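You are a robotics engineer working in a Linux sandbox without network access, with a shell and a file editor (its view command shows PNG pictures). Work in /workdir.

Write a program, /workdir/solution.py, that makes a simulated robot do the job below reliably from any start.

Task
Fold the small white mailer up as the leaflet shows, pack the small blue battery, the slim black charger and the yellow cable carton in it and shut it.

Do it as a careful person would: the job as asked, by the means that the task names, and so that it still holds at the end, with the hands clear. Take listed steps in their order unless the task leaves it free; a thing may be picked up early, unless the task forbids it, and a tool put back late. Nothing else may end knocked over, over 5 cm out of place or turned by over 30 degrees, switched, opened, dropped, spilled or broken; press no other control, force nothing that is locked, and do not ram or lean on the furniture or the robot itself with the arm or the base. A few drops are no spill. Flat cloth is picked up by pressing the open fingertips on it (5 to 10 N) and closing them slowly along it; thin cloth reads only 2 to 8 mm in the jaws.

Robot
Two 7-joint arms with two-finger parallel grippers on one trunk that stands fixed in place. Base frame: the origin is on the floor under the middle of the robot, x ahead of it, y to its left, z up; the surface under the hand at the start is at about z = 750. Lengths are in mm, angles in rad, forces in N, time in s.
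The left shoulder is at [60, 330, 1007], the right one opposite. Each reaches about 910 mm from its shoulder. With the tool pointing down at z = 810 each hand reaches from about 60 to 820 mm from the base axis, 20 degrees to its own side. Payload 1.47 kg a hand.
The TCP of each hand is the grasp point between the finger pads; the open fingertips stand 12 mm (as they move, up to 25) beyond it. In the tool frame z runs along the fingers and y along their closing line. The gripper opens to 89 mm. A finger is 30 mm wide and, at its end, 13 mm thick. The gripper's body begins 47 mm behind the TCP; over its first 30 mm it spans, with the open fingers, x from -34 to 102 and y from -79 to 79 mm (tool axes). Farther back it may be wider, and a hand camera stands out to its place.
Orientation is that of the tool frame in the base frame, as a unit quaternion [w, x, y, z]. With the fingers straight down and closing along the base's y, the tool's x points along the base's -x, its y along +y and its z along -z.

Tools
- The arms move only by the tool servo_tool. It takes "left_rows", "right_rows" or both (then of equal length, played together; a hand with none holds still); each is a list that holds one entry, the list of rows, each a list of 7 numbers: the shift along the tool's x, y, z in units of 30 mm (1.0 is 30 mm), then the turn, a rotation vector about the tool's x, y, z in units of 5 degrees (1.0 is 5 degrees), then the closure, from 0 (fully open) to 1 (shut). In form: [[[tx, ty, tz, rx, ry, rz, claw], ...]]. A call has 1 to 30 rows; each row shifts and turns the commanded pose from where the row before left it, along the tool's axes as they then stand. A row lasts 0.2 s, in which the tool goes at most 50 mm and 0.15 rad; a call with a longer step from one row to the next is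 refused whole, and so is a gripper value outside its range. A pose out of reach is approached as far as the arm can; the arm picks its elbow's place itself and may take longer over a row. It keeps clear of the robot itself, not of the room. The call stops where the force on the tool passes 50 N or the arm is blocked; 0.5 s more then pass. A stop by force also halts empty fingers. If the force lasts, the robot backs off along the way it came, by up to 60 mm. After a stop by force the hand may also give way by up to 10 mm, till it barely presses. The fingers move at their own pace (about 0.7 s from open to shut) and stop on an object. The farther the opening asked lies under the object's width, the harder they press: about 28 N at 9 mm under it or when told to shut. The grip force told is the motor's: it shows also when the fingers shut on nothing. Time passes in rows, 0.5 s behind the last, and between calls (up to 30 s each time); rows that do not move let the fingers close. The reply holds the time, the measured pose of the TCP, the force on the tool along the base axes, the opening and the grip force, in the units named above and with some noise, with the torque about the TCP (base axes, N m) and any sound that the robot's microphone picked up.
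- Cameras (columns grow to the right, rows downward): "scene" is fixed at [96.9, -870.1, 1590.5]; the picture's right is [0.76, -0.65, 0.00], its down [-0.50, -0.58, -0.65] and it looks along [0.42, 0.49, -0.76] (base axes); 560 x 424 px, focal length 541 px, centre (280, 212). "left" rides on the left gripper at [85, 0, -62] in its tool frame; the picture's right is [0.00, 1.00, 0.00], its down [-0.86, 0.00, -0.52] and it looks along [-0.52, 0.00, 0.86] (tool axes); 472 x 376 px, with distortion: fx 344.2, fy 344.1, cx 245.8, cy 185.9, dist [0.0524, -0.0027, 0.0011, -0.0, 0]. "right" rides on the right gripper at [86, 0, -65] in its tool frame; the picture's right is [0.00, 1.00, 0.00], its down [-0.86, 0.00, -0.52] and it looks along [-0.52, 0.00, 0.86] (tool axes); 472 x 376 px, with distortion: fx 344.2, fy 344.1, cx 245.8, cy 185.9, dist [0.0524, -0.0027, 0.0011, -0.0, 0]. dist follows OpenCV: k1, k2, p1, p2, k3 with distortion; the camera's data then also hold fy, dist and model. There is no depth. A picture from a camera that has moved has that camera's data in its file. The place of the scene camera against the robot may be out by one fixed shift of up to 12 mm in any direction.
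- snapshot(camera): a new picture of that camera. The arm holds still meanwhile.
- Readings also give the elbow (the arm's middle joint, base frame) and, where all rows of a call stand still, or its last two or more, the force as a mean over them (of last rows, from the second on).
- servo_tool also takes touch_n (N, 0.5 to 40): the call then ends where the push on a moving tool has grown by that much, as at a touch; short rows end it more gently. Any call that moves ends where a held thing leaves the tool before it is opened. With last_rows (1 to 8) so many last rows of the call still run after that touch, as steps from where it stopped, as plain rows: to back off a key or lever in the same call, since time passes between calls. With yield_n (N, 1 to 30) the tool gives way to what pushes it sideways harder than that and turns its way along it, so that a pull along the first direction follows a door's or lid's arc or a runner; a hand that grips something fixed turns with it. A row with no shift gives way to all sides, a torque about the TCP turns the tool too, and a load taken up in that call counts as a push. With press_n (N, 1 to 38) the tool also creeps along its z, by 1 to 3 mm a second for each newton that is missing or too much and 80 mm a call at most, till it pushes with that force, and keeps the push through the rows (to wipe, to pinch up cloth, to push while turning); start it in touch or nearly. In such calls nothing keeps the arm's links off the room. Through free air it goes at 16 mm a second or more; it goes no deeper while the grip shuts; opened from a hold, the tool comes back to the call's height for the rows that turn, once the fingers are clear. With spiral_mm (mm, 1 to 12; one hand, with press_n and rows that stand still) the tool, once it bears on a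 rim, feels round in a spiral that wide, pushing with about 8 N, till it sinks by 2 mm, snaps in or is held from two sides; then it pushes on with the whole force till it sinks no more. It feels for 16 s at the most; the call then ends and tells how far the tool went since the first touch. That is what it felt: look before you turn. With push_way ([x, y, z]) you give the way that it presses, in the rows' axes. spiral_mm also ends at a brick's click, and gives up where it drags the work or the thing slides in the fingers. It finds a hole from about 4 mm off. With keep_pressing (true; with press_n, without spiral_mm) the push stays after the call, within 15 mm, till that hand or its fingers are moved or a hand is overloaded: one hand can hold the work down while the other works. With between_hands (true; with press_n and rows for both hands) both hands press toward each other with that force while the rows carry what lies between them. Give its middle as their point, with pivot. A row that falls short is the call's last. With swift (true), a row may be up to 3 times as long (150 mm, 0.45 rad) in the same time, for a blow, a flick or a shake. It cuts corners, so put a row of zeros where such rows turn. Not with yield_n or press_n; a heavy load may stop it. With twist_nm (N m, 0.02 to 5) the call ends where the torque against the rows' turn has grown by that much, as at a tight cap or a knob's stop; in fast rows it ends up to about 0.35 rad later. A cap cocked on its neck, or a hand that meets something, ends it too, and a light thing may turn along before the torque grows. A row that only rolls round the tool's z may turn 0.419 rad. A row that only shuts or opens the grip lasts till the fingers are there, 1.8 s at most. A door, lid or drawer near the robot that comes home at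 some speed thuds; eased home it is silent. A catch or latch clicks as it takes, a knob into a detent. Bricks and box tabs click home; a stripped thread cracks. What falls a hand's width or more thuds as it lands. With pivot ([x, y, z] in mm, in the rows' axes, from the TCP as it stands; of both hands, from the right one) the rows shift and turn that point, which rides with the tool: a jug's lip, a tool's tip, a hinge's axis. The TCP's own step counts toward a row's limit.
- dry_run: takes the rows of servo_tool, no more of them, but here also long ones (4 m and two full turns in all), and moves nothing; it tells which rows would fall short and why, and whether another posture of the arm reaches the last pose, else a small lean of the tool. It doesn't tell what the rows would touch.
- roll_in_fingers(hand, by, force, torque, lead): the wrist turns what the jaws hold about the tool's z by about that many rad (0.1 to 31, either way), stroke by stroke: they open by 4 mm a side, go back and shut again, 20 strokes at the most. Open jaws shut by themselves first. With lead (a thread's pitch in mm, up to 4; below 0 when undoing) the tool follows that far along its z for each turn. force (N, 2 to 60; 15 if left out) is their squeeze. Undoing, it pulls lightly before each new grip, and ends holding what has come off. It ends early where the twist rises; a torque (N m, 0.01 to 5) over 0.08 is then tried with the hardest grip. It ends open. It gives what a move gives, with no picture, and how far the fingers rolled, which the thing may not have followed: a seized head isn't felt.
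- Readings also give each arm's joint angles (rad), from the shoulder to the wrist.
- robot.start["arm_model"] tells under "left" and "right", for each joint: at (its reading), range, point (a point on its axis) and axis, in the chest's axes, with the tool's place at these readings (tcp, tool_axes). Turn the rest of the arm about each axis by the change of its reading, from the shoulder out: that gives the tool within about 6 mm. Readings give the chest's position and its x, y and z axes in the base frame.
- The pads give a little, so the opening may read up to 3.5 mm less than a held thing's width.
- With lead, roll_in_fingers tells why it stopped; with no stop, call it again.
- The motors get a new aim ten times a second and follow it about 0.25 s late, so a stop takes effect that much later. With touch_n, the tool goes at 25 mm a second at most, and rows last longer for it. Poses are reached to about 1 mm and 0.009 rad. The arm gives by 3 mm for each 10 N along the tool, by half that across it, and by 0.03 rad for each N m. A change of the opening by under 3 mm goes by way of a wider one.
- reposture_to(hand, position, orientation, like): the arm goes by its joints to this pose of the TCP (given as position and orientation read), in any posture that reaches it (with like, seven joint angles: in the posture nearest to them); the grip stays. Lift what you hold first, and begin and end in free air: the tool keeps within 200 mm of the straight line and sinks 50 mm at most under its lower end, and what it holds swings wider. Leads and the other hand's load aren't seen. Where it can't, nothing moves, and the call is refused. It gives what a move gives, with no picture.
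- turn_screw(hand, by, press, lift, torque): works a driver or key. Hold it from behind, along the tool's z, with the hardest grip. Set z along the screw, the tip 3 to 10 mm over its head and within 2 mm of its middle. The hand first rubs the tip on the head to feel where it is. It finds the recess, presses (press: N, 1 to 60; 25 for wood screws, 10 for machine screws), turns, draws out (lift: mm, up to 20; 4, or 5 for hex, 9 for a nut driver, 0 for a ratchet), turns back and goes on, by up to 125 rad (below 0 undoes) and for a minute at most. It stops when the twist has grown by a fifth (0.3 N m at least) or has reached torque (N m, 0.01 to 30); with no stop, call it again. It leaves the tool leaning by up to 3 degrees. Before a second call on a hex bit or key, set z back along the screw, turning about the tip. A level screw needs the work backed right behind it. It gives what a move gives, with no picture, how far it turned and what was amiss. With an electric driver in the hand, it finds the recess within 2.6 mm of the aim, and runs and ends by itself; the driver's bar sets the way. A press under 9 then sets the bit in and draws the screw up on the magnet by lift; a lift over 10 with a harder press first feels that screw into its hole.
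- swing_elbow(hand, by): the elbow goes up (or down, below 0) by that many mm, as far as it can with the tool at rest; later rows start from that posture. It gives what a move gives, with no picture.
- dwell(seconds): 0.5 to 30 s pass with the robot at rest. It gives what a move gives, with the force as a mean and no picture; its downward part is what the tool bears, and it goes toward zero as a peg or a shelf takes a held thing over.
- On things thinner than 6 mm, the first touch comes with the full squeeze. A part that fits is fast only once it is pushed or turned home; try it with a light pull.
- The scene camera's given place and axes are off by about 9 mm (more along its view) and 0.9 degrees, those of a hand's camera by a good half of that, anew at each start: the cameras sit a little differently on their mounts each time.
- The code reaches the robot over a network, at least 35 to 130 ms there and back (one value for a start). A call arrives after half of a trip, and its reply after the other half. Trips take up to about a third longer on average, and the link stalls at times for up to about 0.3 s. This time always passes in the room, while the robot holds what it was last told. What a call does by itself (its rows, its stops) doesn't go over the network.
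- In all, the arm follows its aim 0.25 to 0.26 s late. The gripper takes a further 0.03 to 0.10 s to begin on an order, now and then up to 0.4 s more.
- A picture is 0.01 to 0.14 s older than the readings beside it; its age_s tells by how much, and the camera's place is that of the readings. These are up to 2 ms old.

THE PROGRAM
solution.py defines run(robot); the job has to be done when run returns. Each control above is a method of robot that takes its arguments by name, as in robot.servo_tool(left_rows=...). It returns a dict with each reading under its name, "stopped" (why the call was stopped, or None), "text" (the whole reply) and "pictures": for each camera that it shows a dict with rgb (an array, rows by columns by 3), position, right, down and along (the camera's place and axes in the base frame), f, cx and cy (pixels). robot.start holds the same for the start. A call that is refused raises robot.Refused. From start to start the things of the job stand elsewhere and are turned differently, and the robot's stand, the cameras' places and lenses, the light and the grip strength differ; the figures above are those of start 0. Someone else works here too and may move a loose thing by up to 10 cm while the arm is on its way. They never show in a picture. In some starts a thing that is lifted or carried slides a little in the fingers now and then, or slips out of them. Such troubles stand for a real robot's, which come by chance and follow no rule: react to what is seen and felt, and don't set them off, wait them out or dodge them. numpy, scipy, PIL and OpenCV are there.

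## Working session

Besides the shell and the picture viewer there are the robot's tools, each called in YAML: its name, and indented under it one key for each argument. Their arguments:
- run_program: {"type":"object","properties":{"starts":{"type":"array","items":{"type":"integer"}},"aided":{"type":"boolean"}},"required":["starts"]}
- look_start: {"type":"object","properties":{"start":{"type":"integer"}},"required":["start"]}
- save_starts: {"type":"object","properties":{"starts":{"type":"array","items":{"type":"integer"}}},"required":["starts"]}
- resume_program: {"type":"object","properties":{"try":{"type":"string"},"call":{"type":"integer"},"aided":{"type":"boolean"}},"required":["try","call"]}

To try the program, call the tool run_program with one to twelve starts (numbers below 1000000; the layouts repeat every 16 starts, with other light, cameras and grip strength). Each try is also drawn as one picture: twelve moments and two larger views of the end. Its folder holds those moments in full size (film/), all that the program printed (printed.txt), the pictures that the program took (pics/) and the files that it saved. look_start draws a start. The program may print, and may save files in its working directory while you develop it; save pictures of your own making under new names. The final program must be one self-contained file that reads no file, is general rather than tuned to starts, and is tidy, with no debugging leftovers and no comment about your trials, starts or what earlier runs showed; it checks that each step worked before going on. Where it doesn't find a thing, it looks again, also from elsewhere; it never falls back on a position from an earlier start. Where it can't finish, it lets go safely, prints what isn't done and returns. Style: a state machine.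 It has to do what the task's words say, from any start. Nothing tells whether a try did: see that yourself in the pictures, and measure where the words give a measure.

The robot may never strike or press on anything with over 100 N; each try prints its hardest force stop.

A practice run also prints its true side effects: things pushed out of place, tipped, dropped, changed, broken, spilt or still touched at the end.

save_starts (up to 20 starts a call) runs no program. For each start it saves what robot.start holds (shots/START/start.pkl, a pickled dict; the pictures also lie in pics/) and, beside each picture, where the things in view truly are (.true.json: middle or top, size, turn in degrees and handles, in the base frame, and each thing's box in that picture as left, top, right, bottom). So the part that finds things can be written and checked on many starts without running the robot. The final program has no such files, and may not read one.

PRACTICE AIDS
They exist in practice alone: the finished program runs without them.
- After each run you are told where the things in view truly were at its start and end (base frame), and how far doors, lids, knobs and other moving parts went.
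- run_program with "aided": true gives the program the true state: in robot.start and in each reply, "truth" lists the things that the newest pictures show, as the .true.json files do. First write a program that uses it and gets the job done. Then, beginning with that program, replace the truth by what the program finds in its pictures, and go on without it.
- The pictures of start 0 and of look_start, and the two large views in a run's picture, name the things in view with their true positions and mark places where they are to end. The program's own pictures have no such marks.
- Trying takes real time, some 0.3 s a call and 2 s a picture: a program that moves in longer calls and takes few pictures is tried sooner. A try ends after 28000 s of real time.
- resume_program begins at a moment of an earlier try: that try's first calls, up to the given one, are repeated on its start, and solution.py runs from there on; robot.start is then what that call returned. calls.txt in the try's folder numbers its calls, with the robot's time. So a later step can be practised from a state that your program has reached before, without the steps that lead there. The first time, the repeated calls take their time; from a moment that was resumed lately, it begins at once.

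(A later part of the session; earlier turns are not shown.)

```bash
cd /workdir && sed -n 500,980p dev/c_job.py
```

```text
        self.own(LEFT, slow(down[-1], 2), *down[-2::-1], up[-1])
        hands.say('118', bw=118) #D
        self.own(LEFT, *(at(angle, 190) for angle in (108, 98, 88, 78, 70)), at(70, 245), tip_at((100, 70, 250), grip(110)))
        hands.move(RIGHT, hands.unloaded(RIGHT, 3 * Z, rows=4), drawn_back(hands.unloaded(RIGHT, 20 * Z), 100))
        hands.say('rest', bw=80) #D
        self.angles.update({'back': 86., 'left back ear': -15., 'right back ear': -15.})
        x = max(self.home.x, 380.)   # for the hands that work from the side; further back it is safer on the left
        self.home = Frame(x, self.home.y + max(0., x - self.edge - 110), SQUARE)

    # ------------------------------------------------------------ ears, wings and sides

    def swing_in(self, hand, at, start=0):
        """Folds an upright panel right round against its wall, from where it springs back to square."""
        self.own(hand, at(start, clear=27), *(at(angle) for angle in (*range(start, 160, 12), 160, 165, 170, 174, 174, 174)))
        resistance = abs(self.hands.force(hand)[1])
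        self.hands.say('round %.1f' % resistance) #D
        self.own(hand, *(at(angle) for angle in (155, 135, 115, 95, 85)), at(85, out=48))
        self.hands.say('rest') #D
        if resistance < 1.2 and not self.hands.mock:
            raise Trouble('the fingers felt no card')

    def fold_ears(self, hand):
        self.hold(OTHER[hand], low=hand == LEFT)
        for name, at in (('front', behind_front_ear), ('back', behind_back_ear)):
            if self.angles.get(f'{hand} {name} ear', 0.) < 60:
                start = at(0, 34, 30)
                above = [tip_at((165, -30, 110), start.R)] if self.hands.tip(hand)[2] > 100 else []
                self.travel({hand: above + [start]})
                self.swing_in(hand, at)
                self.angles[f'{hand} {name} ear'] = 88.
                self.hands.say('ear', [], **{hand[0] + name[0] + 'e': 88}) #D
                self.follow()
        self.angles['back'] = 65.
        self.own(hand, behind_front_ear(48, 30, 20))
        self.swing_in(hand, behind_front_ear, 48)   # the hand may have brushed it out again

    def raise_side(self, hand):
        """Tips the mailer to get a finger under the side's end, and lifts the side upright."""
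        hands, holder, R = self.hands, OTHER[hand], from_the_side(-10, 56)

        def at(u, z):
            return mirrored(corner((u, -18, z), R, Z), SIDE[hand])

        def under(angle):
            return at(*(vec(88.2, CARD / 2, 0) + np.interp(angle, (30, 80), (112, 106)) * flat(angle) + CARD / 2 * flat(angle - 90))[:2])

        down = hands.unloaded(holder, rows=4)
        up = turned(down, vec(88 * SIDE[holder], 0, -2), rot(Y, 10 * SIDE[holder]))
        hands.go({hand: [at(190, 70), at(245, 55), at(245, 30)], holder: [down, moved(up, 0, 0, 1)]})
        hands.say('aloft') #D
        hands.move(hand, at(198, 30))
        hands.go({hand: [under(angle) for angle in (17, 20, 23, 26, 29)], holder: [slow(down, 5)]})
        hands.say('lifted', **{hand[0] + 'ow': 25}) #D
        hands.move(holder, hands.bearing(holder, 14 * Z))
        self.follow()
        hands.move(hand, *(under(angle) for angle in (36, 44, 52, 60, 69, 77, 86, 94)))
        hands.say('raised', **{hand[0] + 'ow': 88}) #D

    def roll_over(self, hand):
        """The inner finger rolls the raised side over the ears while the outer one catches the outer wall."""
        self.own(hand, over_side(97, 99, 30, camera=175), over_side(99, 99, 12, camera=200), over_side(97, 99, 12, camera=255))
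        self.hands.say('turned') #D
        self.own(hand, over_side(84, 99, 16), over_side(72, 96, 21), over_side(62, 89, 24),
                 *(over_side(57, 83, 24, width) for width in (0, 12, 25, 38, 48, 48)), over_side(51, 75, 23, 48, 2))
        self.hands.say('opened', **{hand[0] + 'wt': 60}) #D

    def catch_side(self, hand):
        """Wide open fingers take up a side that was rolled over and has sprung out again."""
        self.travel({hand: self.by_way_of_side(hand, over_side(140, 135, 50, 80))})
        self.own(hand, over_side(100, 97, 50, 80), over_side(89, 97, 50, 80))
        self.hands.say('beside') #D
        self.own(hand, over_side(66, 99, 50, 80, 3), over_side(46, 101, 50, 80, 3))
        self.hands.say('caught', **{hand[0] + 'wt': 60}) #D
        self.own(hand, over_side(42, 90, 38, 66, 3), over_side(48, 76, 26, 52, 3))
        self.hands.say('opened') #D

    def lower_inner_wall(self, hand):
        self.own(hand, *(over_side(*point, 48, 2) for point in ((48, 66.5, 19), (45, 56, 13), (43, 45, 8))))
        self.hands.say('over', **{hand[0] + 'wt': 90, hand[0] + 'iw': 30}) #D
        self.own(hand, *(over_side(91 - width, z, lean, width, 2) for width, z, lean in ((45, 33, 4), (43, 21, 0), (41, 9, 0))))
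        self.hands.say('low', **{hand[0] + 'iw': 60}) #D
        for outwards in (3, 5):
            if self.hands.force(hand)[2] < 14:
                break
            self.own(hand, *(over_side(91 + outwards - width, z, 0, width, 3) for width, z in ((49, 32), (46, 20), (44, 9))))
            self.hands.say('low again') #D

    def squeeze_side(self, hand):
        """Fingers astride the side shut it and bear down on it, so that its tab enters the floor's slot."""
        def at(width, z, rows=2):
            return tip_at((min(91 - width / 2, SIDE_WALL), -12, z), grip(270), width, rows)

        hands = self.hands
        self.own(hand, at(34, 10, 1), at(27, 10, 1), at(20, 10), at(16, 9.5))
        for _ in range(3):
            self.own(hand, at(12.5, 9), at(9.4, 8.3), at(6.3, 7.6), at(3.2, 7), at(0, 6.3, 3))
            hands.say('squeezed', **{hand[0] + 'iw': 90}) #D
            squeezed = hands.width(hand)
            self.own(hand, at(3.2, 6), at(6.4, 5.5, 3), at(9.6, 5.3))
            hands.say('sq eased') #D
            if 'click' in hands.heard or hands.mock:
                break
            self.own(hand, at(12.8, 5.5), slow(at(12.8, 9), 3))
        u, v, z = hands.tip(hand)
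        self.own(hand, *(tip_at((abs(u) - max(0, width - 26) / 2, v, z + up), grip(270), width)
                         for width, up in ((14, 0.5), (26, 1), (30, 2), (30, 3), (30, 32), (30, 75))))
        if not 6.5 < squeezed < 13 and not hands.mock:
            raise Trouble('the side wall was not in the fingers')

    def seat_tab(self, hand):
        """Presses on top of the side wall until its tab is right home."""
        hands, way = self.hands, tip_at((SIDE_WALL, -8, RIM), grip(270))
        self.own(hand, slow(moved(way, 0, 0, 24), 2), slow(moved(way, 0, 0, 4), 2))
        for _ in range(6):
            hands.move(hand, hands.aim(hand, -4 * Z, rows=2))
            hands.say('press') #D
            if hands.mock: break #D
            if hands.force(hand)[2] > 13:
                break
        height = hands.tip(hand)[2]
        hands.move(hand, hands.aim(hand, 70 * Z, rows=3))
        if abs(height - RIM) > 4:
            raise Trouble('the side wall does not stand')

    def stand_back_wall(self, hand):
        """The side only rolls over a back wall that stands upright; a push on the wing stands it up."""
        R = from_the_side(-22)
        self.travel({hand: [tip_at((165, 30, 115), R)]})
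        self.own(hand, *(tip_at((u, v, 105), R, rows=rows) for u, v, rows in (
            (160, 125, 1), (112, 125, 1), (112, 95, 1), (112, 75, 1), (112, 55, 2), (112, 68, 2), (112, 90, 1), (170, 90, 1))))
        self.hands.say('stood', bw=86) #D
        self.angles['back'] = 86.

    def fold_side(self, hand):
        hands = self.hands
        view = self.hold(OTHER[hand], low=True)
        hands.heard = ''
        creases = [f'{hand} {name}' for name in ('outer', 'top', 'inner')]
        shut = {**self.angles, **dict.fromkeys(creases, 90.), 'front': 86., 'back': 86., 'lid': 1., 'tipped': 0.}
        if self.angles.get(creases[0]) and self.eyes.stands_out(view, hands.frame, shut, dict.fromkeys(creases, 0.)) < 0.4:
            self.catch_side(hand)
        else:
            self.angles.update(dict.fromkeys(creases, 0.))
            if self.angles['back'] < 83 or hand == LEFT:
                self.stand_back_wall(hand)
            self.raise_side(hand)
            self.roll_over(hand)
        self.angles = shut
        self.lower_inner_wall(hand)
        self.squeeze_side(hand)
        self.seat_tab(hand)
        if 'click' not in hands.heard and not hands.mock:
            raise Trouble('the tab did not click')

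    def fold_wing(self, hand):
        R = from_the_side(-10)
        self.hold(OTHER[hand], low=False)
        self.travel({hand: [tip_at((170, -10, 125), R), behind_wing(0, 50, 28)]})
        self.swing_in(hand, behind_wing)
        angles = {**self.angles, f'{hand} wing': 90.}
        self.hands.say('wing', **{hand[0] + 'lw': 90}) #D
        self.travel({hand: [tip_at((150, 0, 170), R), FROM_BESIDE]})
        if self.eyes.stands_out(self.eyes.view(hand), self.hands.frame, angles, {f'{hand} wing': 20.}) > 0.5:
            raise Trouble('the wing still stands out')
        self.angles = angles

    # ------------------------------------------------------------ packing

    def obstacles(self, thing):
        """The mailer, the other things, and whatever may stand beyond the things on the right and at the back."""
        frame, far = self.hands.frame, 2000.
        return [(frame, (-90, -60, 0), (90, 60, RIM)), (frame, (-132, 45, 0), (132, 90, 160)), (frame, (-78, 45, 0), (78, 95, 222)),
                (BASE, (self.edge + 455, -far, 0), (far, far, 130)), (BASE, (self.edge + 200, -far, 0), (far, self.fence[thing], 270))] \
            + [(place, (-other.width / 2, -other.length / 2, 0), (other.width / 2, other.length / 2, other.height))
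               for other, place in self.loose.items() if other is not thing]

    def room(self, hand, thing, place, way):
        """The least margin of a hand that comes down to a thing."""
        obstacles, path = self.obstacles(thing), [*descent(way), way]
        margins = [clearance(place.world(way.p), place.axes @ way.R, FULL_OPENING * (1 - way.claw), obstacles) for way in path]
        if min(margins) > -10:
            margins += [self.ease(hand, place, way)[0] for way in path[::2]]
        return min(margins)

    def best_grasp(self, hand, thing, place):
        """The margin and the pose of the better grasp across a thing's width."""
        ways = [tip_at((0, 0, thing.height - 10), grip(camera, camera, 10), thing.width + 24) for camera in (90, 270)]
        return max(((self.room(hand, thing, place, way), way) for way in ways), key=lambda option: option[0])

    def park(self, *hands):
        """Takes hands to their own sides, higher than the lid."""
        self.travel({hand: [mirrored(self.hands.risen(hand, 150), SIDE[hand]), tip_at((220, 10, OVER_LID), grip(250))] for hand in hands})

    def seek_things(self):
        """Finds the things that are not packed yet."""
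        wanted = [thing for thing in (BATTERY, CHARGER, CARTON) if thing not in self.packed]
        self.park(*HANDS)
        frame, scores = self.hands.frame, {}
        for x, y, lean in ((150, 170, 0), (70, 260, 10), (190, 110, 15), (-20, 200, 20)):
            views = self.views_from({hand: tip_at((frame.x + x, frame.y - side * y, 300), grip(180 - 15 * side, 0, lean), FULL_OPENING)
                                     for hand, side in SIDE.items()})
            self.hands.keep('seek', views, frame=tuple(self.hands.frame), edge=self.edge) #D
            for thing in wanted:
                score, place = max(self.eyes.find_thing([view], thing, (self.edge + 200, view.eye[1]), 280) for view in views)
                self.hands.saw(thing, score, place) #D
                if score > scores.get(thing, 0.58):
                    scores[thing], self.loose[thing] = score, place
            if all(scores.get(thing, 0.) > 0.68 for thing in wanted):
                break
        for thing, place in self.loose.items():
            self.fence[thing] = min(self.fence.get(thing, math.inf), place.y - 40, frame.y - 250)

    def approach(self, hand, thing, way):
        """Goes near a way that is given in a thing's frame, and finds the thing anew.  Returns the way in the mailer's frame."""
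        before = self.loose[thing]
        self.hands.travel({hand: descent(self.within(before, way))})
        views = [self.eyes.view(hand)]
        score, place = self.eyes.find_thing(views, thing, before, 45)
        self.hands.saw(thing, score, place); self.hands.keep('closer', views, frame=tuple(before), thing=thing.name) #D
        place = place._replace(yaw=before.yaw + wrap(2 * (place.yaw - before.yaw)) / 2)
        if score < 0.45 or norm(place.origin - before.origin) > 20 or abs(place.yaw - before.yaw) > 20:
            raise Trouble(f'the {thing.name} is not where it was')
        self.loose[thing] = place
        return self.within(place, way)

    def drag_clear(self, hand, thing):
        """Presses on top of a thing that is too far off or hemmed in, and drags it to where it can be grasped."""
        hands, start, goals = self.hands, self.loose[thing], []
        obstacles = self.obstacles(thing)
        for distance, azimuth in itertools.product((45, 85, 125, 165), range(60, 301, 20)):
            path = start.origin + np.linspace(0.25, 1, 4)[:, None] * distance * flat(azimuth)
            gap = min(np.linalg.norm(frame.local(path) - np.clip(frame.local(path), low, high), axis=1).min()
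                      for frame, low, high in obstacles)
            goal = Frame(*path[-1, :2], start.yaw)
            margin = min(gap - thing.length / 2, 15)
            if margin > -10:
                goals.append((min(margin, self.best_grasp(hand, thing, goal)[0]) - distance / 20, goal))
        if not goals:
            raise Trouble(f'the {thing.name} is hemmed in')
        goal = max(goals)[1]
        ways = [corner((0, 0, thing.height), grip(azimuth + flip, azimuth, lean), -Z)
                for azimuth in range(0, 360, 30) for lean, flip in ((15, 0), (25, 0), (35, 180))]
        way = max(ways, key=lambda way: min(self.room(hand, thing, place, way) for place in (start, goal)))
        log('drag', thing.name, np.round(start), np.round(goal), max(goals)[0], [round(self.room(hand, thing, place, way)) for place in (start, goal)]) #D
        way = self.approach(hand, thing, way)
        hands.move(hand, slow(drawn_back(way, 40), 4))
        self.land(hand, way, 8, above=12)
        shift = (goal.origin - self.loose[thing].origin) @ hands.frame.axes
        hands.move(hand, hands.aim(hand, shift), step=8)
        hands.say('dragged', [hand]) #D
        hands.move(hand, hands.aim(hand, 15 * Z, rows=2), *(way._replace(claw=1.) for way in descent(hands.aim(hand))[::-1]))
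        self.loose[thing] = goal._replace(yaw=self.loose[thing].yaw)

    def grasps(self, hand, thing):
        return abs(self.hands.width(hand) - thing.width + 1) < 4 or self.hands.mock

    def check_grasp(self, hand, thing):
        if not self.grasps(hand, thing):
            raise Trouble(f'the {thing.name} is not in the fingers')

    def pick(self, hand, thing):
        """Takes a thing up.  Returns the grasp in the frame of the place where it lay."""
        hands = self.hands
        if self.best_grasp(hand, thing, self.loose[thing])[0] < 5:
            self.drag_clear(hand, thing)
        margin, grasp = self.best_grasp(hand, thing, self.loose[thing])
        log('grasp', thing.name, round(margin), round(heading((self.loose[thing].axes @ grasp.R)[:, 0]))) #D
        if margin < -5:
            raise Trouble(f'there is no room to grasp the {thing.name}')
        way = self.approach(hand, thing, grasp)
        hands.move(hand, drawn_back(way, 22))
        if hands.move(hand, way, step=5, touch_n=4):
            raise Trouble(f'the fingers met the top of the {thing.name}')
        grasp = tip_at(grasp.p + grasp.R[:, 2] * tip_length(grasp.claw), grasp.R, thing.width)._replace(claw=1.)
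        shut = self.within(self.loose[thing], grasp)
        hands.move(hand, slow(shut, 3), slow(shut, 2))
        hands.say('gripped', [hand]) #D
        self.check_grasp(hand, thing)
        hands.move(hand, slow(moved(shut, 0, 0, 30), 2), *(way._replace(claw=1.) for way in descent(shut)[::-1]))
        self.check_grasp(hand, thing)
        return grasp

    def put_back(self, hand, thing, grasp):
        hands, shut = self.hands, self.within(self.loose[thing], grasp)
        hands.travel({hand: [hands.risen(hand, OVER_LID), *(way._replace(claw=1.) for way in descent(shut)), drawn_back(shut, 25)]})
        hands.move(hand, shut, step=5, touch_n=3)

    def look_inside(self, hand):
        """Looks straight down into the mailer."""
        way = viewing((0, 35, 10), grip(270, 90, 20), 360)
        self.hands.travel({hand: [way._replace(claw=self.hands.claw[hand])]})
        return self.look(hand)

    def put(self, hand, thing, u, push):
        """Sets the held thing down in the mailer at `u`, and pushes it on to one side."""
        hands, R = self.hands, grip(270, 270, 10)

        def at(u, z, width, rows=1):
            return tip_at((u, 3, z), R, width, rows)

        def held(z):
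            return at(u, z, thing.width)._replace(claw=1.)

        before = hands.frame
        if self.look_inside(hand)[1] < 8:   # the held thing hides much, so only a clear change counts
            hands.frame = before
        self.check_grasp(hand, thing)
        low = thing.height - 10 + CARD if push else CHARGER.height + CARD + 4.5   # between the others the fingers stay above them
        hands.move(hand, moved(held(OVER_LID), 0, -25, 0), held(130), held(90))
        hands.move(hand, held(low), step=5, touch_n=4)
        hands.say('down', [hand]) #D
        height = max(low, hands.tip(hand)[2])
        if height > 48:
            raise Trouble(f'something is in the way of the {thing.name}')
        ways = [at(u, height, thing.width + 8, 4), at(u, max(height, 30), thing.width + 8, 2)]
        if push and height < low + 10:
            inner, last = u - push * (thing.width / 2 + 16), push * (60.5 - thing.width)
            ways += [at(inner, 30, 0, 3), at(inner, 12, 0, 2), at(last, 12, 0, 6), at(last - 6 * push, 14, 0)]
        hands.move(hand, *ways, drawn_back(slow(ways[-1], 2), 90), moved(drawn_back(ways[-1], 90), 0, -10, OVER_LID - 100))

    def pack(self, thing, u, push):
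        self.release()
        if thing not in self.loose:
            self.seek_things()
        hand = LEFT if self.loose.get(thing, self.home).y > self.hands.frame.y else RIGHT
        self.park(OTHER[hand])
        if thing in self.loose:   # else it may have slipped from the fingers into the mailer
            grasp = self.pick(hand, thing)
            if not push:
                u = np.clip(sum(place.x - math.copysign(other.width / 2, place.x) for other, place in self.packed.items()) / 2, -10, 10)
            try:
                self.put(hand, thing, u, push)
            except (Trouble, self.robot.Refused):
                if self.grasps(hand, thing):
                    self.put_back(hand, thing, grasp)
                raise
            del self.loose[thing]
        score, place = self.eyes.find_thing(self.look_inside(hand)[:1], thing, self.hands.frame, 70, packed=True)
        self.hands.saw(thing, score, place) #D
        frame = self.hands.frame
        u, v, _ = frame.local(place.origin)
        if score < 0.5 or abs(v) > CREASE - thing.width / 2 + 5:
            raise Trouble(f'the {thing.name} is not to be seen in the mailer')
        self.packed[thing] = Frame(u, v, wrap(2 * (place.yaw - frame.yaw)) / 2)
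        log('packed', np.round(self.packed[thing])) #D

    # ------------------------------------------------------------ the lid

    def lean_on_wall(self):
        """The right hand holds the mailer down by the top of its side wall, clear of the lid."""
        if self.hands.mock and self.angles.get('flap'): return #D
        if self.hands.force(RIGHT)[2] > 10:
            return
        if self.angles.get('lid', 0.) < 20:
            self.hold(LEFT, low=False)
        way = corner((85.5, 0, RIM), grip(175, -5, 82), -Z)
        self.travel({RIGHT: [moved(way, 50, 0, 70)]})
        self.own(RIGHT, moved(way, 30, 0, 22), moved(way, 0, 0, 10), slow(way, 2))
        self.hands.press(RIGHT, 22)
        self.hands.say('leaning') #D
        if abs(self.hands.tip(RIGHT)[2] - RIM - TIP[0]) > 5 and not self.hands.mock:
            raise Trouble('the side wall is not under the fingers')
        self.release()

    def fold_flap(self):
        """The left hand pinches the flap from its side and rolls it over.  It first draws a leaning lid back."""
        def at(lid, flap, width=0., u=46):
            return tip_at(on_lid(lid, flap, 33) + vec(u, 1, 0), rot(X, lid + flap) @ grip(0, 0, 90), width)

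        self.lean_on_wall()
        start = (self.angles['lid'], self.angles['flap']) if self.angles.get('flap') else (0, 0)
        self.travel({LEFT: [tip_at((150, -30, 170), grip(180, 0, 30)), tip_at((190, 20, 200), grip(90, 0, 45)),
                            at(0, 0, 50, 150), at(*start, 50, 150), at(*start, 50, 100)]})
        self.own(LEFT, at(*start, 50), *(at(*start, width) for width in (30, 15, 0, 0, 0)))
        self.hands.say('pinched') #D
        if not 1.2 < self.hands.width(LEFT) < 6 and not self.hands.mock:
            raise Trouble('the flap is not in the fingers')
        if start[0] > 20:
            self.own(LEFT, *(at(lid, start[1]) for lid in np.linspace(start[0], -25, 10)), at(-10, start[1]))
            self.hands.say('drawn back') #D
        self.own(LEFT, *(at(0, flap) for flap in np.arange(92, start[1], -7.7)[::-1]))
        self.hands.say('flap', tf=90) #D
        self.own(LEFT, *(at(0, flap) for flap in np.linspace(85, 48, 6)), at(0, 48, 12), at(0, 48, 24), at(0, 48, 24), at(0, 48, 24, 110))
        self.hands.say('let go', tf=45) #D
        self.angles.update(lid=0., flap=45.)

    def shut_lid(self):
        """Open fingers astride the crease fold the flap under and steer it in behind the front wall; then they press."""
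        hands = self.hands

        def astride(lid, flap, along=35):
            front, rear = on_lid(lid, flap, along, CARD / 2), on_lid(lid, flap, -34, 3.5)
            tilt, width = rot(X, max(-30., heading((rear - front)[1:]))), min(56., norm(rear - front))
            return tip_at(front + tilt @ Y * width / 2 - 6 * X, tilt @ grip(180), width, 2)

        def on_top(lid, tilt, width=0., back=34., rows=2):
            """The rear finger is on the lid."""
            return tip_at(on_lid(lid, 0, -back, CARD / 2) - rot(X, tilt) @ Y * width / 2 - 6 * X, rot(X, tilt) @ grip(180), width, rows)

        self.lean_on_wall()
        first = slow(astride(-7, 46), 1)
        self.travel({LEFT: [moved(first, 130, 0, 45), moved(first, 0, 0, 45), moved(first, 0, 0, 12)]})
        hands.say('above') #D
        self.own(LEFT, *(astride(*angles) for angles in ((0, 53), (7, 63), (12, 76), (16, 90), (20, 104), (30, 109))))
        hands.say('under', l=25, tf=110) #D
        if hands.force(LEFT)[2] > 10 or hands.width(LEFT) > 54:
            raise Trouble('the fingers slid off the flap')
        self.angles.update(lid=45., flap=52.)   # as they spring back unless the flap gets in
        self.own(LEFT, *(astride(*angles) for angles in (
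            (42, 110), (52, 110), (57, 110), (61, 110), (66, 107), (70, 103, 27), (74, 97, 20), (77, 91, 15))))
        hands.say('steered', l=72, tf=105) #D
        self.own(LEFT, on_top(77, 5, 48), on_top(77, -10, 50), on_top(77, -20, 50), *(on_top(77, -20, width, rows=1) for width in (35, 18, 0, 0)))
        hands.say('on top', l=76, tf=100) #D
        for lid in (84, 88, 92, 95, 98, 101):
            self.own(LEFT, on_top(lid, min(0, lid - 92), back=26))
            hands.say(f'lid {lid}', l=min(lid, 90), tf=90) #D
            if hands.force(LEFT)[2] > (12 if hands.tip(LEFT)[2] < RIM + 2 else 6):
                break
        height = hands.tip(LEFT)[2]
        hands.move(LEFT, hands.aim(LEFT, 12 * Z, rows=4), hands.aim(LEFT, 90 * Z, rows=3))
        hands.move(RIGHT, hands.aim(RIGHT, 25 * Z, rows=3), hands.aim(RIGHT, (60, 0, 70), rows=2))
        hands.say('free') #D
        if height > RIM + 1 and not hands.mock:
            raise Trouble('the lid does not go down', back_to='fold the flap')
        self.travel({LEFT: [viewing((0, 0, RIM), grip(175, 0, 75), 300)], RIGHT: [tip_at((220, 0, 180), grip(175, 0, 30))]})
        shut = {**self.angles, 'back': 90., 'lid': 90., 'flap': 90.}
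        hands.say('end') #D
        if self.eyes.stands_out(self.eyes.view(LEFT), hands.frame, shut, {'lid': 68.}) > 0.5:
            raise Trouble('the lid has sprung open', back_to='fold the flap')


STEPS = (
    ('find the mailer', Job.survey),
    ('fold the front wall', Job.fold_front_wall),
    ('break the back crease', Job.break_back_crease),
    ('carry the blank', Job.carry),
    ('fold the back wall', Job.fold_back_wall),
    ('fold the right ears', Job.fold_ears, RIGHT),
    ('fold the left ears', Job.fold_ears, LEFT),
    ('fold the left side', Job.fold_side, LEFT),
    ('fold the right side', Job.fold_side, RIGHT),
    ('pack the charger', Job.pack, CHARGER, -17., -1),
    ('pack the cable carton', Job.pack, CARTON, 15., 1),
    ('pack the battery', Job.pack, BATTERY, 0., 0),
    ('fold the left wing', Job.fold_wing, LEFT),
    ('fold the right wing', Job.fold_wing, RIGHT),
    ('fold the flap', Job.fold_flap),
    ('shut the lid', Job.shut_lid))
TRIES = 5


def run(robot):
    job, names = Job(robot), [step[0] for step in STEPS]
    state, failures = 0, dict.fromkeys(names, 0)
    while state < len(STEPS):
        name, step, *arguments = STEPS[state]
        log('==', name, 'cpu %.0f' % time.process_time()) #D
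        if name == STOP: return #D
        try:
            if job.lost:
                job.survey()
            step(job, *arguments)
            state += 1
        except (Trouble, robot.Refused) as trouble:
            print(f'Trouble in "{name}": {trouble}')
            log('TROUBLE', trouble); job.hands.say('trouble') #D
            failures[name] += 1
            job.loose = {}
            try:
                job.withdraw()
            except (Trouble, robot.Refused):
                failures[name] = TRIES
            if failures[name] >= TRIES:
                print('Not done: ' + ', '.join(names[state:]))
                return
            state = names.index(getattr(trouble, 'back_to', None) or name)
    print('The mailer is folded, packed and shut.')
```

```bash
cd /workdir && cat dev/a_base.py
```

```text
"""Folds the small white mailer, packs the battery, the charger and the cable carton, and shuts it.

Lengths are in mm, angles in degrees, forces in N.  Most moves are written in the mailer's frame:
its origin lies on the table under the middle of the floor, x runs towards the right wall and
y towards the lid.  Azimuths count from x.  Moves are written for the right hand and mirrored
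for the left.  Card springs back, so each crease is folded further than it is to stay.
"""
import itertools
import math
import re
from collections import namedtuple

import cv2
import numpy as np
from scipy.spatial.transform import Rotation
import time #D
_log = open('log.txt', 'w') #D
STOP = None #D
def log(*a): print(*a, file=_log, flush=True) #D

X, Y, Z = np.eye(3)
LEFT, RIGHT = HANDS = ('left', 'right')
SIDE = {LEFT: -1, RIGHT: 1}
OTHER = {LEFT: RIGHT, RIGHT: LEFT}
SHOULDER = {LEFT: np.array([60., 330., 1007.]), RIGHT: np.array([60., -330., 1007.])}
TABLE = 750.
FULL_OPENING = 88.9
TIP = (15., 8.3)                      # half sizes of the shut fingertips
CAMERA, GAZE = np.array([85., 0., -63.]), np.array([-0.52, 0., 0.86])   # in the tool's axes
WRIST = 247.                          # its distance behind the TCP
REACH = 680.                          # of the wrist, with the elbow still well bent
BRISK = dict(step=48., turn=0.14)      # the most that a row shifts and turns (rad)
ELBOW_OUT = 400.                      # the room's wall may be near


class Trouble(Exception):
    """A step did not work.  `back_to` names an earlier step that has to be done again."""

    def __init__(self, message, back_to=None):
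        super().__init__(message)
        self.back_to = back_to


# ---------------------------------------------------------------- geometry

def vec(*values):
    return np.array(values, float)


def norm(v):
    return float(np.linalg.norm(v))


def sind(angle):
    return math.sin(math.radians(angle))


def cosd(angle):
    return math.cos(math.radians(angle))


def wrap(angle):
    return (angle + 180) % 360 - 180


def heading(v):
    return math.degrees(math.atan2(v[1], v[0]))


def flat(azimuth):
    return vec(cosd(azimuth), sind(azimuth), 0)


def expm(rotvec):
    return cv2.Rodrigues(np.asarray(rotvec, float))[0]


def logm(R):
    return Rotation.from_matrix(R).as_rotvec()


def rot(axis, angle):
    return expm(axis / norm(axis) * math.radians(angle))


def ramp(x, low, high):
    """0 at `low`, 1 at `high`, level beyond."""
    return np.clip((x - low) / (high - low), 0, 1)


class Frame(namedtuple('Frame', 'x y yaw')):
    """A place on the table."""

    @property
    def origin(self):
        return vec(self.x, self.y, TABLE)

    @property
    def axes(self):
        return rot(Z, self.yaw)

    def world(self, points):
        return points @ self.axes.T + self.origin

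    def local(self, points):
        return (points - self.origin) @ self.axes


BASE = Frame(0., 0., 0.)


# ---------------------------------------------------------------- hand poses

Way = namedtuple('Way', 'p R claw rows')   # a pose to pass, the closure and the least number of rows


def claw_for(width):
    return 1 - width / FULL_OPENING


def tip_length(claw):
    """How far the fingertips stand beyond the TCP."""
    return float(np.interp(claw, np.linspace(0, 1, 9), [12.1, 16.4, 19.6, 22.0, 23.8, 24.9, 25.4, 25.2, 24.4]))


def grip(camera, lean_to=0., lean=0.):
    """Fingers down with the camera towards one azimuth, then the hand leant towards another."""
    x = flat(camera)
    return rot(flat(lean_to + 90), lean) @ np.column_stack([x, np.cross(-Z, x), -Z])


def lean_and_camera(R):
    """The reverse of `grip`: the lean as a rotation vector, and the camera's azimuth."""
    axis = np.cross(-Z, R[:, 2])
    lean = axis / norm(axis) * math.atan2(norm(axis), -R[2, 2]) if norm(axis) > 1e-9 else np.zeros(3)
    return lean, heading(expm(-lean) @ R[:, 0])


def tip_at(point, R, width=0., rows=1):
    claw = claw_for(width)
    return Way(vec(*point) - R[:, 2] * tip_length(claw), R, claw, rows)


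def corner(point, R, towards, rows=1):
    """Shut fingers with that edge of their tip which lies `towards` a direction at `point`."""
    return tip_at(vec(*point) - R[:, 0] * math.copysign(TIP[0], R[:, 0] @ towards), R, rows=rows)


def viewing(point, R, distance, width=0.):
    """The hand's camera looks at `point` from this distance."""
    return Way(vec(*point) - R @ (CAMERA + distance * GAZE), R, claw_for(width), 1)


def moved(way, *shift):
    return way._replace(p=way.p + vec(*shift))


def drawn_back(way, distance):
    return way._replace(p=way.p - distance * way.R[:, 2])


def turned(way, point, R):
    return way._replace(p=point + R @ (way.p - point), R=R @ way.R)


def slow(way, rows):
    return way._replace(rows=rows)


def mirrored(way, side):
    if side > 0:
        return way
    mirror = np.diag([-1., 1, 1])
    return way._replace(p=mirror @ way.p, R=mirror @ way.R @ np.diag([1., -1, 1]))


# ---------------------------------------------------------------- motion

class Arm:
    """Foresees an arm's joint angles: it follows the tool with the least joint motion."""

    def __init__(self, model, chest):
        self.model = {key: np.array(value, float) for key, value in model.items()}
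        self.chest = vec(*chest)
        self.shoulder = self.chest + self.model['point'][0]

    def forward(self, q):
        """The tool's position and axes, the joints' points, and the Jacobian."""
        model, R, shift, axes, points = self.model, np.eye(3), self.chest, [], []
        for axis, point, turn in zip(model['axis'], model['point'], q - model['at']):
            axes.append(R @ axis)
            points.append(R @ point + shift)
            step = expm(axis * turn)
            shift, R = shift + R @ (point - step @ point), R @ step
        p, axes, points = R @ model['tcp'] + shift, np.array(axes), np.array(points)
        return p, R @ model['tool_axes'].T, points, np.r_[np.cross(axes, p - points).T / 300, axes.T]

    def follow(self, q, p, R, joints=np.ones(7)):
        """The joint angles for a pose near by, if only some joints may move."""
        for _ in range(2):
            at, axes, _, J = self.forward(q)
            J = J * joints
            step = J.T @ np.linalg.solve(J @ J.T + 1e-4 * np.eye(6), np.r_[(p - at) / 300, logm(R @ axes.T)])
            q = q + step / max(1., abs(step).max() / 0.5)
        return q

    def posture(self, p, R):
        """The joint angles that suit a pose: the elbow up, and turned inwards where it would stand out."""
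        q, level = vec(self.model['at'][0], 0, 0, 1.9, 0, 1.2, 0), vec(1, 1, 0, 1, 1, 1, 1)
        q[0] += math.radians(wrap(heading(p - self.shoulder) - heading(self.forward(q)[0] - self.shoulder))) \
            * self.model['axis'][0, 2]
        at, axes = self.forward(q)[:2]
        (lean, camera), goal_lean = lean_and_camera(axes), lean_and_camera(R)[0]
        for t in (0.25, 0.5, 0.75, 1.):
            q = self.follow(q, at + t * (p - at), expm(lean + t * (goal_lean - lean)) @ grip(camera), level)
        q[6] += logm(self.forward(q)[1].T @ R)[2] * np.sign(self.model['axis'][6] @ self.model['tool_axes'][2])
        q = self.follow(q, p, R, level)
        q[6] = (q[6] + 3.25) % math.tau - 3.25
        while q[1] < 0 and q[2] < 0.7 and q[6] > -2.9 and abs(self.elbow(q)[1]) > ELBOW_OUT - 35:
            q = self.follow(q + vec(-0.15, 0, 0.15, 0, 0, 0, 0), p, R, level)
        return q

    def ease(self, p, R):
        """How far, roughly in mm, a pose keeps from the arm's limits; and the arm's elbow, wrist and tool there."""
        q = self.posture(p, R)
        at, _, points, _ = self.forward(q)
        wrist = p - WRIST * R[:, 2]
        return min(640 - norm(points[5] - points[0]) - 5 * norm(at - p),
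                   300 * (2.93 - q[3]), 200 * (q[5] - 0.15), 150 * (2.95 - abs(q[6])),
                   *(norm((wrist - shoulder)[:2]) - 190 for shoulder in SHOULDER.values())), \
            np.array([points[3], points[5], wrist, p])

    def elbow(self, q):
        return self.forward(q)[2][3]

    def stations(self, start, goal, tolerance):
        """Postures up to `goal`, so close together that the tool keeps to its straight line between them."""
        (p0, R0), (p1, R1) = self.forward(start)[:2], self.forward(goal)[:2]
        middle = (start + goal) / 2
        p, R = self.forward(middle)[:2]
        along = R0[:, 2] + R1[:, 2]
        tilt, off = np.cross(R[:, 2], along / norm(along)), (p0 + p1) / 2 - p
        if norm(off) + 100 * norm(tilt) < tolerance or abs(goal - start).max() < 0.4:
            return [goal]
        middle = self.follow(middle, p + off, expm(tilt) @ R, vec(1, 1, 0, 1, 1, 1, 1))
        return self.stations(start, middle, tolerance * 1.1) + self.stations(middle, goal, tolerance * 1.1)


class Hands:
    """Moves both hands through poses given in `frame`, and tells their readings in it."""

    def __init__(self, robot):
        self.robot = robot
        self.reading = robot.start
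        self.frame = BASE
        self.heard = ''
        self.arm = {h: Arm(robot.start['arm_model'][h], robot.start['chest position']) for h in HANDS}
        self.claw = {h: float(np.clip(claw_for(self.width(h)), 0, 1)) for h in HANDS}
        self.command = {h: self.measured(h) for h in HANDS}
        self.calls = 0; self.card = {}; self.mock = type(robot).__name__ == 'Fake'; globals()['BOT'] = self; self.truth = {} #D
        self.note(robot.start) #D
        for h in HANDS: #D
            if robot.start[h + '_gripper_force'] > 10: self.claw[h] = 1. #D
            if norm(self.force(h)) > 4: self.command[h] = (self.command[h][0] - self.give(h) @ self.force(h), self.command[h][1]) #D

    def note(self, r): #D
        for t in r.get('truth', []): self.truth[t['name']] = t #D
    def say(self, tag, hs=HANDS, **card): #D
        self.card.update(card) #D
        if self.mock and self.robot.rec: self.robot.rec[-1]['tag'] = tag #D
        L = self.reading; f = lambda a: '(' + ' '.join('%.0f' % x for x in a) + ')' #D
        o = ' '.join(f"{''.join(w[0] for w in t['name'][19:].split())}={t['now']:.0f}" for t in sorted(L.get('truth', []), key=lambda t: t['name']) if 'now' in t and 'mailer' in t['name'] and abs(t['now']) > 2) #D
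        for t in L.get('truth', []): #D
            if t['name'] == 'small white mailer': o += f" M{f(self.frame.local(vec(*t['centre'])))} y{wrap(t['yaw'] - self.frame.yaw):.0f} t{t['tilt']}" #D
        for h in HANDS: #D
            a = [self.truth.get(f'small white mailer {h} {n}', {}).get('now', 0) for n in ('outer wall', 'wall top', 'inner wall')] #D
            if a[2] > 40 and a[1] < 80 or tag.startswith(('press', 'sq')) and a[2] > 40: a = np.cumsum(a); o += ' tab%s(%.1f %.1f)' % (h[0], 88.2 + sum(l * cosd(x) for l, x in zip((63.1, 6.8, 64), a)), 1.4 + sum(l * sind(x) for l, x in zip((63.1, 6.8, 64), a))) #D
        log(f'[{self.calls}] {tag} t={L["clock"]:.0f}', *[f'{h[0]}{f(self.tip(h))}F{f(self.force(h))}' + (f'w{self.width(h):.1f}' if self.width(h) > 0.5 else '') for h in hs], o) #D
    def seen(self, place, angles, share, before): #D
        t = self.truth.get('small white mailer'); d = lambda a, b: '(%.1f %.1f %.1f)' % (*a.local(b.origin)[:2], wrap(b.yaw - a.yaw)) #D
        log(f'   [{self.calls}] look share {share:.2f} moved', d(before, place), 'at', np.round(place).tolist(), {k: round(angles[k]) for k in Eyes.SHAKY if k in angles}, 'err ' + d(Frame(*t['centre'][:2], t['yaw']), place) if t else '') #D
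    def keep(self, kind, views, **more): #D
        if not self.mock: __import__('pickle').dump(dict(pictures=[(v.hand, v.picture, v.mount.copy()) for v in views], truth=self.truth, hands={h: (*self.measured(h), self.width(h)) for h in HANDS}, **more), open(f'{kind}_{self.calls:03d}.pkl', 'wb')) #D
    def cheat(self, name, place, share, period=360): #D
        t = self.truth.get(name) #D
        if not t: return place, share #D
        true = Frame(*t['centre'][:2], place.yaw + wrap((t['yaw'] - place.yaw) * 360 / period) * period / 360) #D
        if share < 0.56 or norm(true.origin - place.origin) + abs(true.yaw - place.yaw) > 6: log('   CHEAT'); return true, 1. #D
        return place, share #D
    def saw(self, thing, score, place): #D
        t = self.truth.get(thing.name) #D
        log(f'   [{self.calls}] saw {thing.name} {score:.2f}', np.round(place).tolist(), 'err %.0f %.0f %.0f' % (place.x - t['centre'][0], place.y - t['centre'][1], wrap(2 * (place.yaw - t['yaw'])) / 2) if t else '') #D
    def measured(self, hand):
        return vec(*self.reading[hand + '_position']), \
            Rotation.from_quat(np.roll(self.reading[hand + '_orientation'], -1)).as_matrix()

    def joints(self, hand):
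        return vec(*self.reading[hand + '_joint angles'])

    def width(self, hand):
        return self.reading[hand + '_width']

    def tip(self, hand):
        p, R = self.measured(hand)
        return self.frame.local(p + R[:, 2] * tip_length(claw_for(self.width(hand))))

    def force(self, hand):
        return vec(*self.reading.get(hand + '_mean force', self.reading[hand + '_ft_force'])) @ self.frame.axes

    def give(self, hand):
        """The arm's compliance in mm/N, which depends on how far it reaches out."""
        out = (self.command[hand][0] - SHOULDER[hand])[:2]
        k = 450 / norm(out)
        stiffness = [[1.72, 0, -0.95 * k ** 0.6], [0, 1.17 * k ** 0.9, 0], [-0.95 * k ** 0.6, 0, 2.11 * k]]
        axes = rot(Z, heading(out) - self.frame.yaw)
        return axes @ np.linalg.inv(stiffness) @ axes.T

    def aim(self, hand, shift=(0, 0, 0), rows=1):
        """The pose that the hand was last told, shifted."""
        p, R = self.command[hand]
        return Way(self.frame.local(p) + vec(*shift), self.frame.axes.T @ R, self.claw[hand], rows)

    def risen(self, hand, height):
        return self.aim(hand, max(0., height - self.tip(hand)[2]) * Z)

    def unloaded(self, hand, shift=(0, 0, 0), rows=1):
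        """The pose in which the hand stands where it does, but bears no load."""
        return self.aim(hand, self.give(hand) @ self.force(hand) + vec(*shift), rows)

    def bearing(self, hand, force):
        """The pose in which the hand would bear `force`."""
        shift = 0.9 * self.give(hand) @ (self.force(hand) - force)
        shift *= not self.mock #D
        return self.aim(hand, shift, max(2, math.ceil(norm(shift) / 3.5)))

    def interpolate(self, start, ways, step, turn):
        """One pose a row, in the base frame."""
        p, (lean, camera), poses = start[0], lean_and_camera(start[1]), []
        for way in ways:
            goal = self.frame.world(way.p)
            goal_lean, goal_camera = lean_and_camera(self.frame.axes @ way.R)

            def between(t):
                return expm(lean + t * (goal_lean - lean)) @ grip(camera + t * wrap(goal_camera - camera))
            angle = 8 * max(norm(logm(between(t).T @ between(t + 1 / 8))) for t in (0, 3 / 8, 7 / 8))
            rows = max(way.rows, math.ceil(norm(goal - p) / step - 1e-6), math.ceil(angle / turn))
            poses += [(p + t * (goal - p), between(t), way.claw) for t in np.arange(1, rows + 1) / rows]
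            p, lean, camera = goal, goal_lean, goal_camera
        return poses

    def play(self, poses, **options):
        """One call of the servo."""
        rows = {}
        for hand, path in poses.items():
            (p, R), steps = self.command[hand], []
            for next_p, next_R, claw in path:
                step = (*(next_p - p) @ R / 30, *np.degrees(logm(R.T @ next_R)) / 5, claw)
                steps.append([round(float(value), 5) for value in step])
                p, R = next_p, next_R
            rows[hand + '_rows'] = [steps]
        self.reading = self.robot.servo_tool(**rows, **options)
        self.heard += ' '.join(re.findall(r'heard:.*', self.reading['text']))
        self.calls += 1; self.note(self.reading) #D
        odd = [l for l in self.reading['text'].split('\n') if l.split(':')[0].replace('left_','').replace('right_','') not in ('clock','position','orientation','ft_force','torque','width','gripper_force','joint angles','elbow','chest position','chest axes','mean force','still pressing with') and 'so far' not in l and 'allow a turn' not in l and 'as much as was asked' not in l and l] #D
        if odd and 'touch_n' not in options: log('   ODD', self.calls, [o.replace('approached as far as the arm can', '')[:150] for o in odd], [np.round(self.joints(h), 1).tolist() for h in HANDS] if 'reach' in str(odd) else '') #D
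        if self.reading['left_elbow'][1] > 425 and LEFT in poses: log('   ELBOW', np.round(self.reading['left_elbow'])) #D
        stopped = self.reading['stopped'] or ('out of reach' in self.reading['text'] and 'out of reach')
        for hand in HANDS if stopped else poses:
            p, R = self.measured(hand)
            if hand in poses:
                aim, turn, self.claw[hand] = poses[hand][-1]
            if stopped:
                self.command[hand] = p, R
                continue
            if norm(self.reading[hand + '_ft_force']) < 2.5:   # in free air the reading shows how the aim has drifted
                aim = aim + min(0.7, 0.1 + norm(aim - self.command[hand][0]) / 150) * (p - aim)
                turn = expm(0.5 * logm(R @ turn.T)) @ turn
            self.command[hand] = aim, turn
        return stopped

    def go(self, ways, step=40., turn=0.13, **options):
        """Plays the hands' ways together.  Returns whether a touch that was asked for ended them."""
        todo = {hand: self.interpolate(self.command[hand], path, step, turn) for hand, path in ways.items() if path}
        remaining = max(map(len, todo.values()), default=0)
        todo = {hand: poses + poses[-1:] * (remaining - len(poses)) for hand, poses in todo.items()}
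        while remaining:
            count, before = min(remaining, 30), {hand: (*self.command[hand], self.claw[hand]) for hand in HANDS}
            stopped = self.play({hand: poses[:count] for hand, poses in todo.items()}, **options)
            if stopped and 'held thing' in stopped:
                # Card that glides along a finger is reported as lost; the steps' own checks tell a real loss.
                row = re.search(r'row (\d+)', self.reading['text'])
                count = min(count, max(1, int(row.group(1)) - 1)) if row else count
                self.take_up({hand: todo[hand][count - 1] if hand in todo else before[hand] for hand in HANDS})
                self.heard += ' lost'
            elif stopped:
                if 'touch_n' in options and 'reach' not in stopped:
                    return True
                raise Trouble(f'the arm stopped ({stopped})')
            todo = {hand: poses[count:] for hand, poses in todo.items()}
            remaining -= count
        return False

    def take_up(self, poses):
        """A stop relaxes both hands; this brings them back to their aims."""
        for _ in range(3):
            stopped = self.play({
                hand: self.interpolate(self.command[hand], [Way(self.frame.local(p), self.frame.axes.T @ R, claw, 4)], math.inf, math.inf)
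                for hand, (p, R, claw) in poses.items()})
            if not stopped:
                return
            if 'held thing' not in stopped:
                break
        raise Trouble(f'the arm stopped ({stopped})')

    def move(self, hand, *ways, **options):
        return self.go({hand: list(ways)}, **options)

    def in_reach(self, hand, way):
        """The way, shifted level until the wrist is neither too far from its shoulder nor too near either."""
        for name, shoulder in SHOULDER.items():
            x, y, z = self.frame.world(way.p - WRIST * way.R[:, 2]) - shoulder
            distance = math.hypot(x, y)
            allowed = np.clip(distance, 205, math.sqrt(REACH ** 2 - z ** 2) if name == hand else math.inf)
            way = way._replace(p=way.p + (allowed / distance - 1) * vec(x, y, 0) @ self.frame.axes)
        return way

    def wanders(self, hand, ways):
        """Whether the servo would leave the arm in an awkward posture, or swing its elbow out on the way."""
        arm, q = self.arm[hand], self.joints(hand)
        limit = max(ELBOW_OUT, abs(arm.elbow(q)[1]) + 1)
        for p, R, _ in self.interpolate(self.command[hand], ways, *BRISK.values()):
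            q = arm.follow(q, p, R)
            if abs(arm.elbow(q)[1]) > limit:
                return True
        return abs(q - arm.posture(p, R)).max() > 0.5

    def by_joints(self, hand, way):
        """Goes to a pose and into the posture that suits it."""
        arm, goal = self.arm[hand], (self.frame.world(way.p), self.frame.axes @ way.R)
        if abs(way.claw - self.claw[hand]) > 0.01:
            self.move(hand, self.aim(hand)._replace(claw=way.claw))
        height = max(0., min(self.tip(hand)[2], way.p[2]))
        stations = arm.stations(self.joints(hand), arm.posture(*goal), 8 + height / 6)
        for q in stations:
            p, R = goal if q is stations[-1] else arm.forward(q)[:2]
            self.reading = self.robot.reposture_to(
                hand=hand, position=p.tolist(), orientation=np.roll(Rotation.from_matrix(R).as_quat(), 1).tolist(),
                like=np.clip(q, *arm.model['range'].T).tolist())
            self.command[hand] = self.measured(hand)
            self.calls += 1; self.note(self.reading); abs(q - self.joints(hand)).max() > 0.2 and log('   POSTURE', np.degrees(q).round(), np.degrees(self.joints(hand)).round()) #D
            if self.reading['stopped']:
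                raise Trouble(f"the arm stopped ({self.reading['stopped']})")

    def travel(self, ways):
        """Brisk moves through free air, one hand after the other."""
        for hand, path in ways.items():
            plain = []
            for way in (self.in_reach(hand, way) for way in path):
                if not self.wanders(hand, plain + [way]):
                    plain.append(way)
                    continue
                self.move(hand, *plain, **BRISK)
                plain = []
                try:
                    self.by_joints(hand, way)
                except self.robot.Refused as why:
                    log('   REFUSED', why) #D
                    plain = [way]
            self.move(hand, *plain, **BRISK)

    def press(self, hand, force):
        """Builds up a downward push in two steps."""
        for share in (0.75, 1.):
            self.move(hand, self.bearing(hand, share * force * Z))
```

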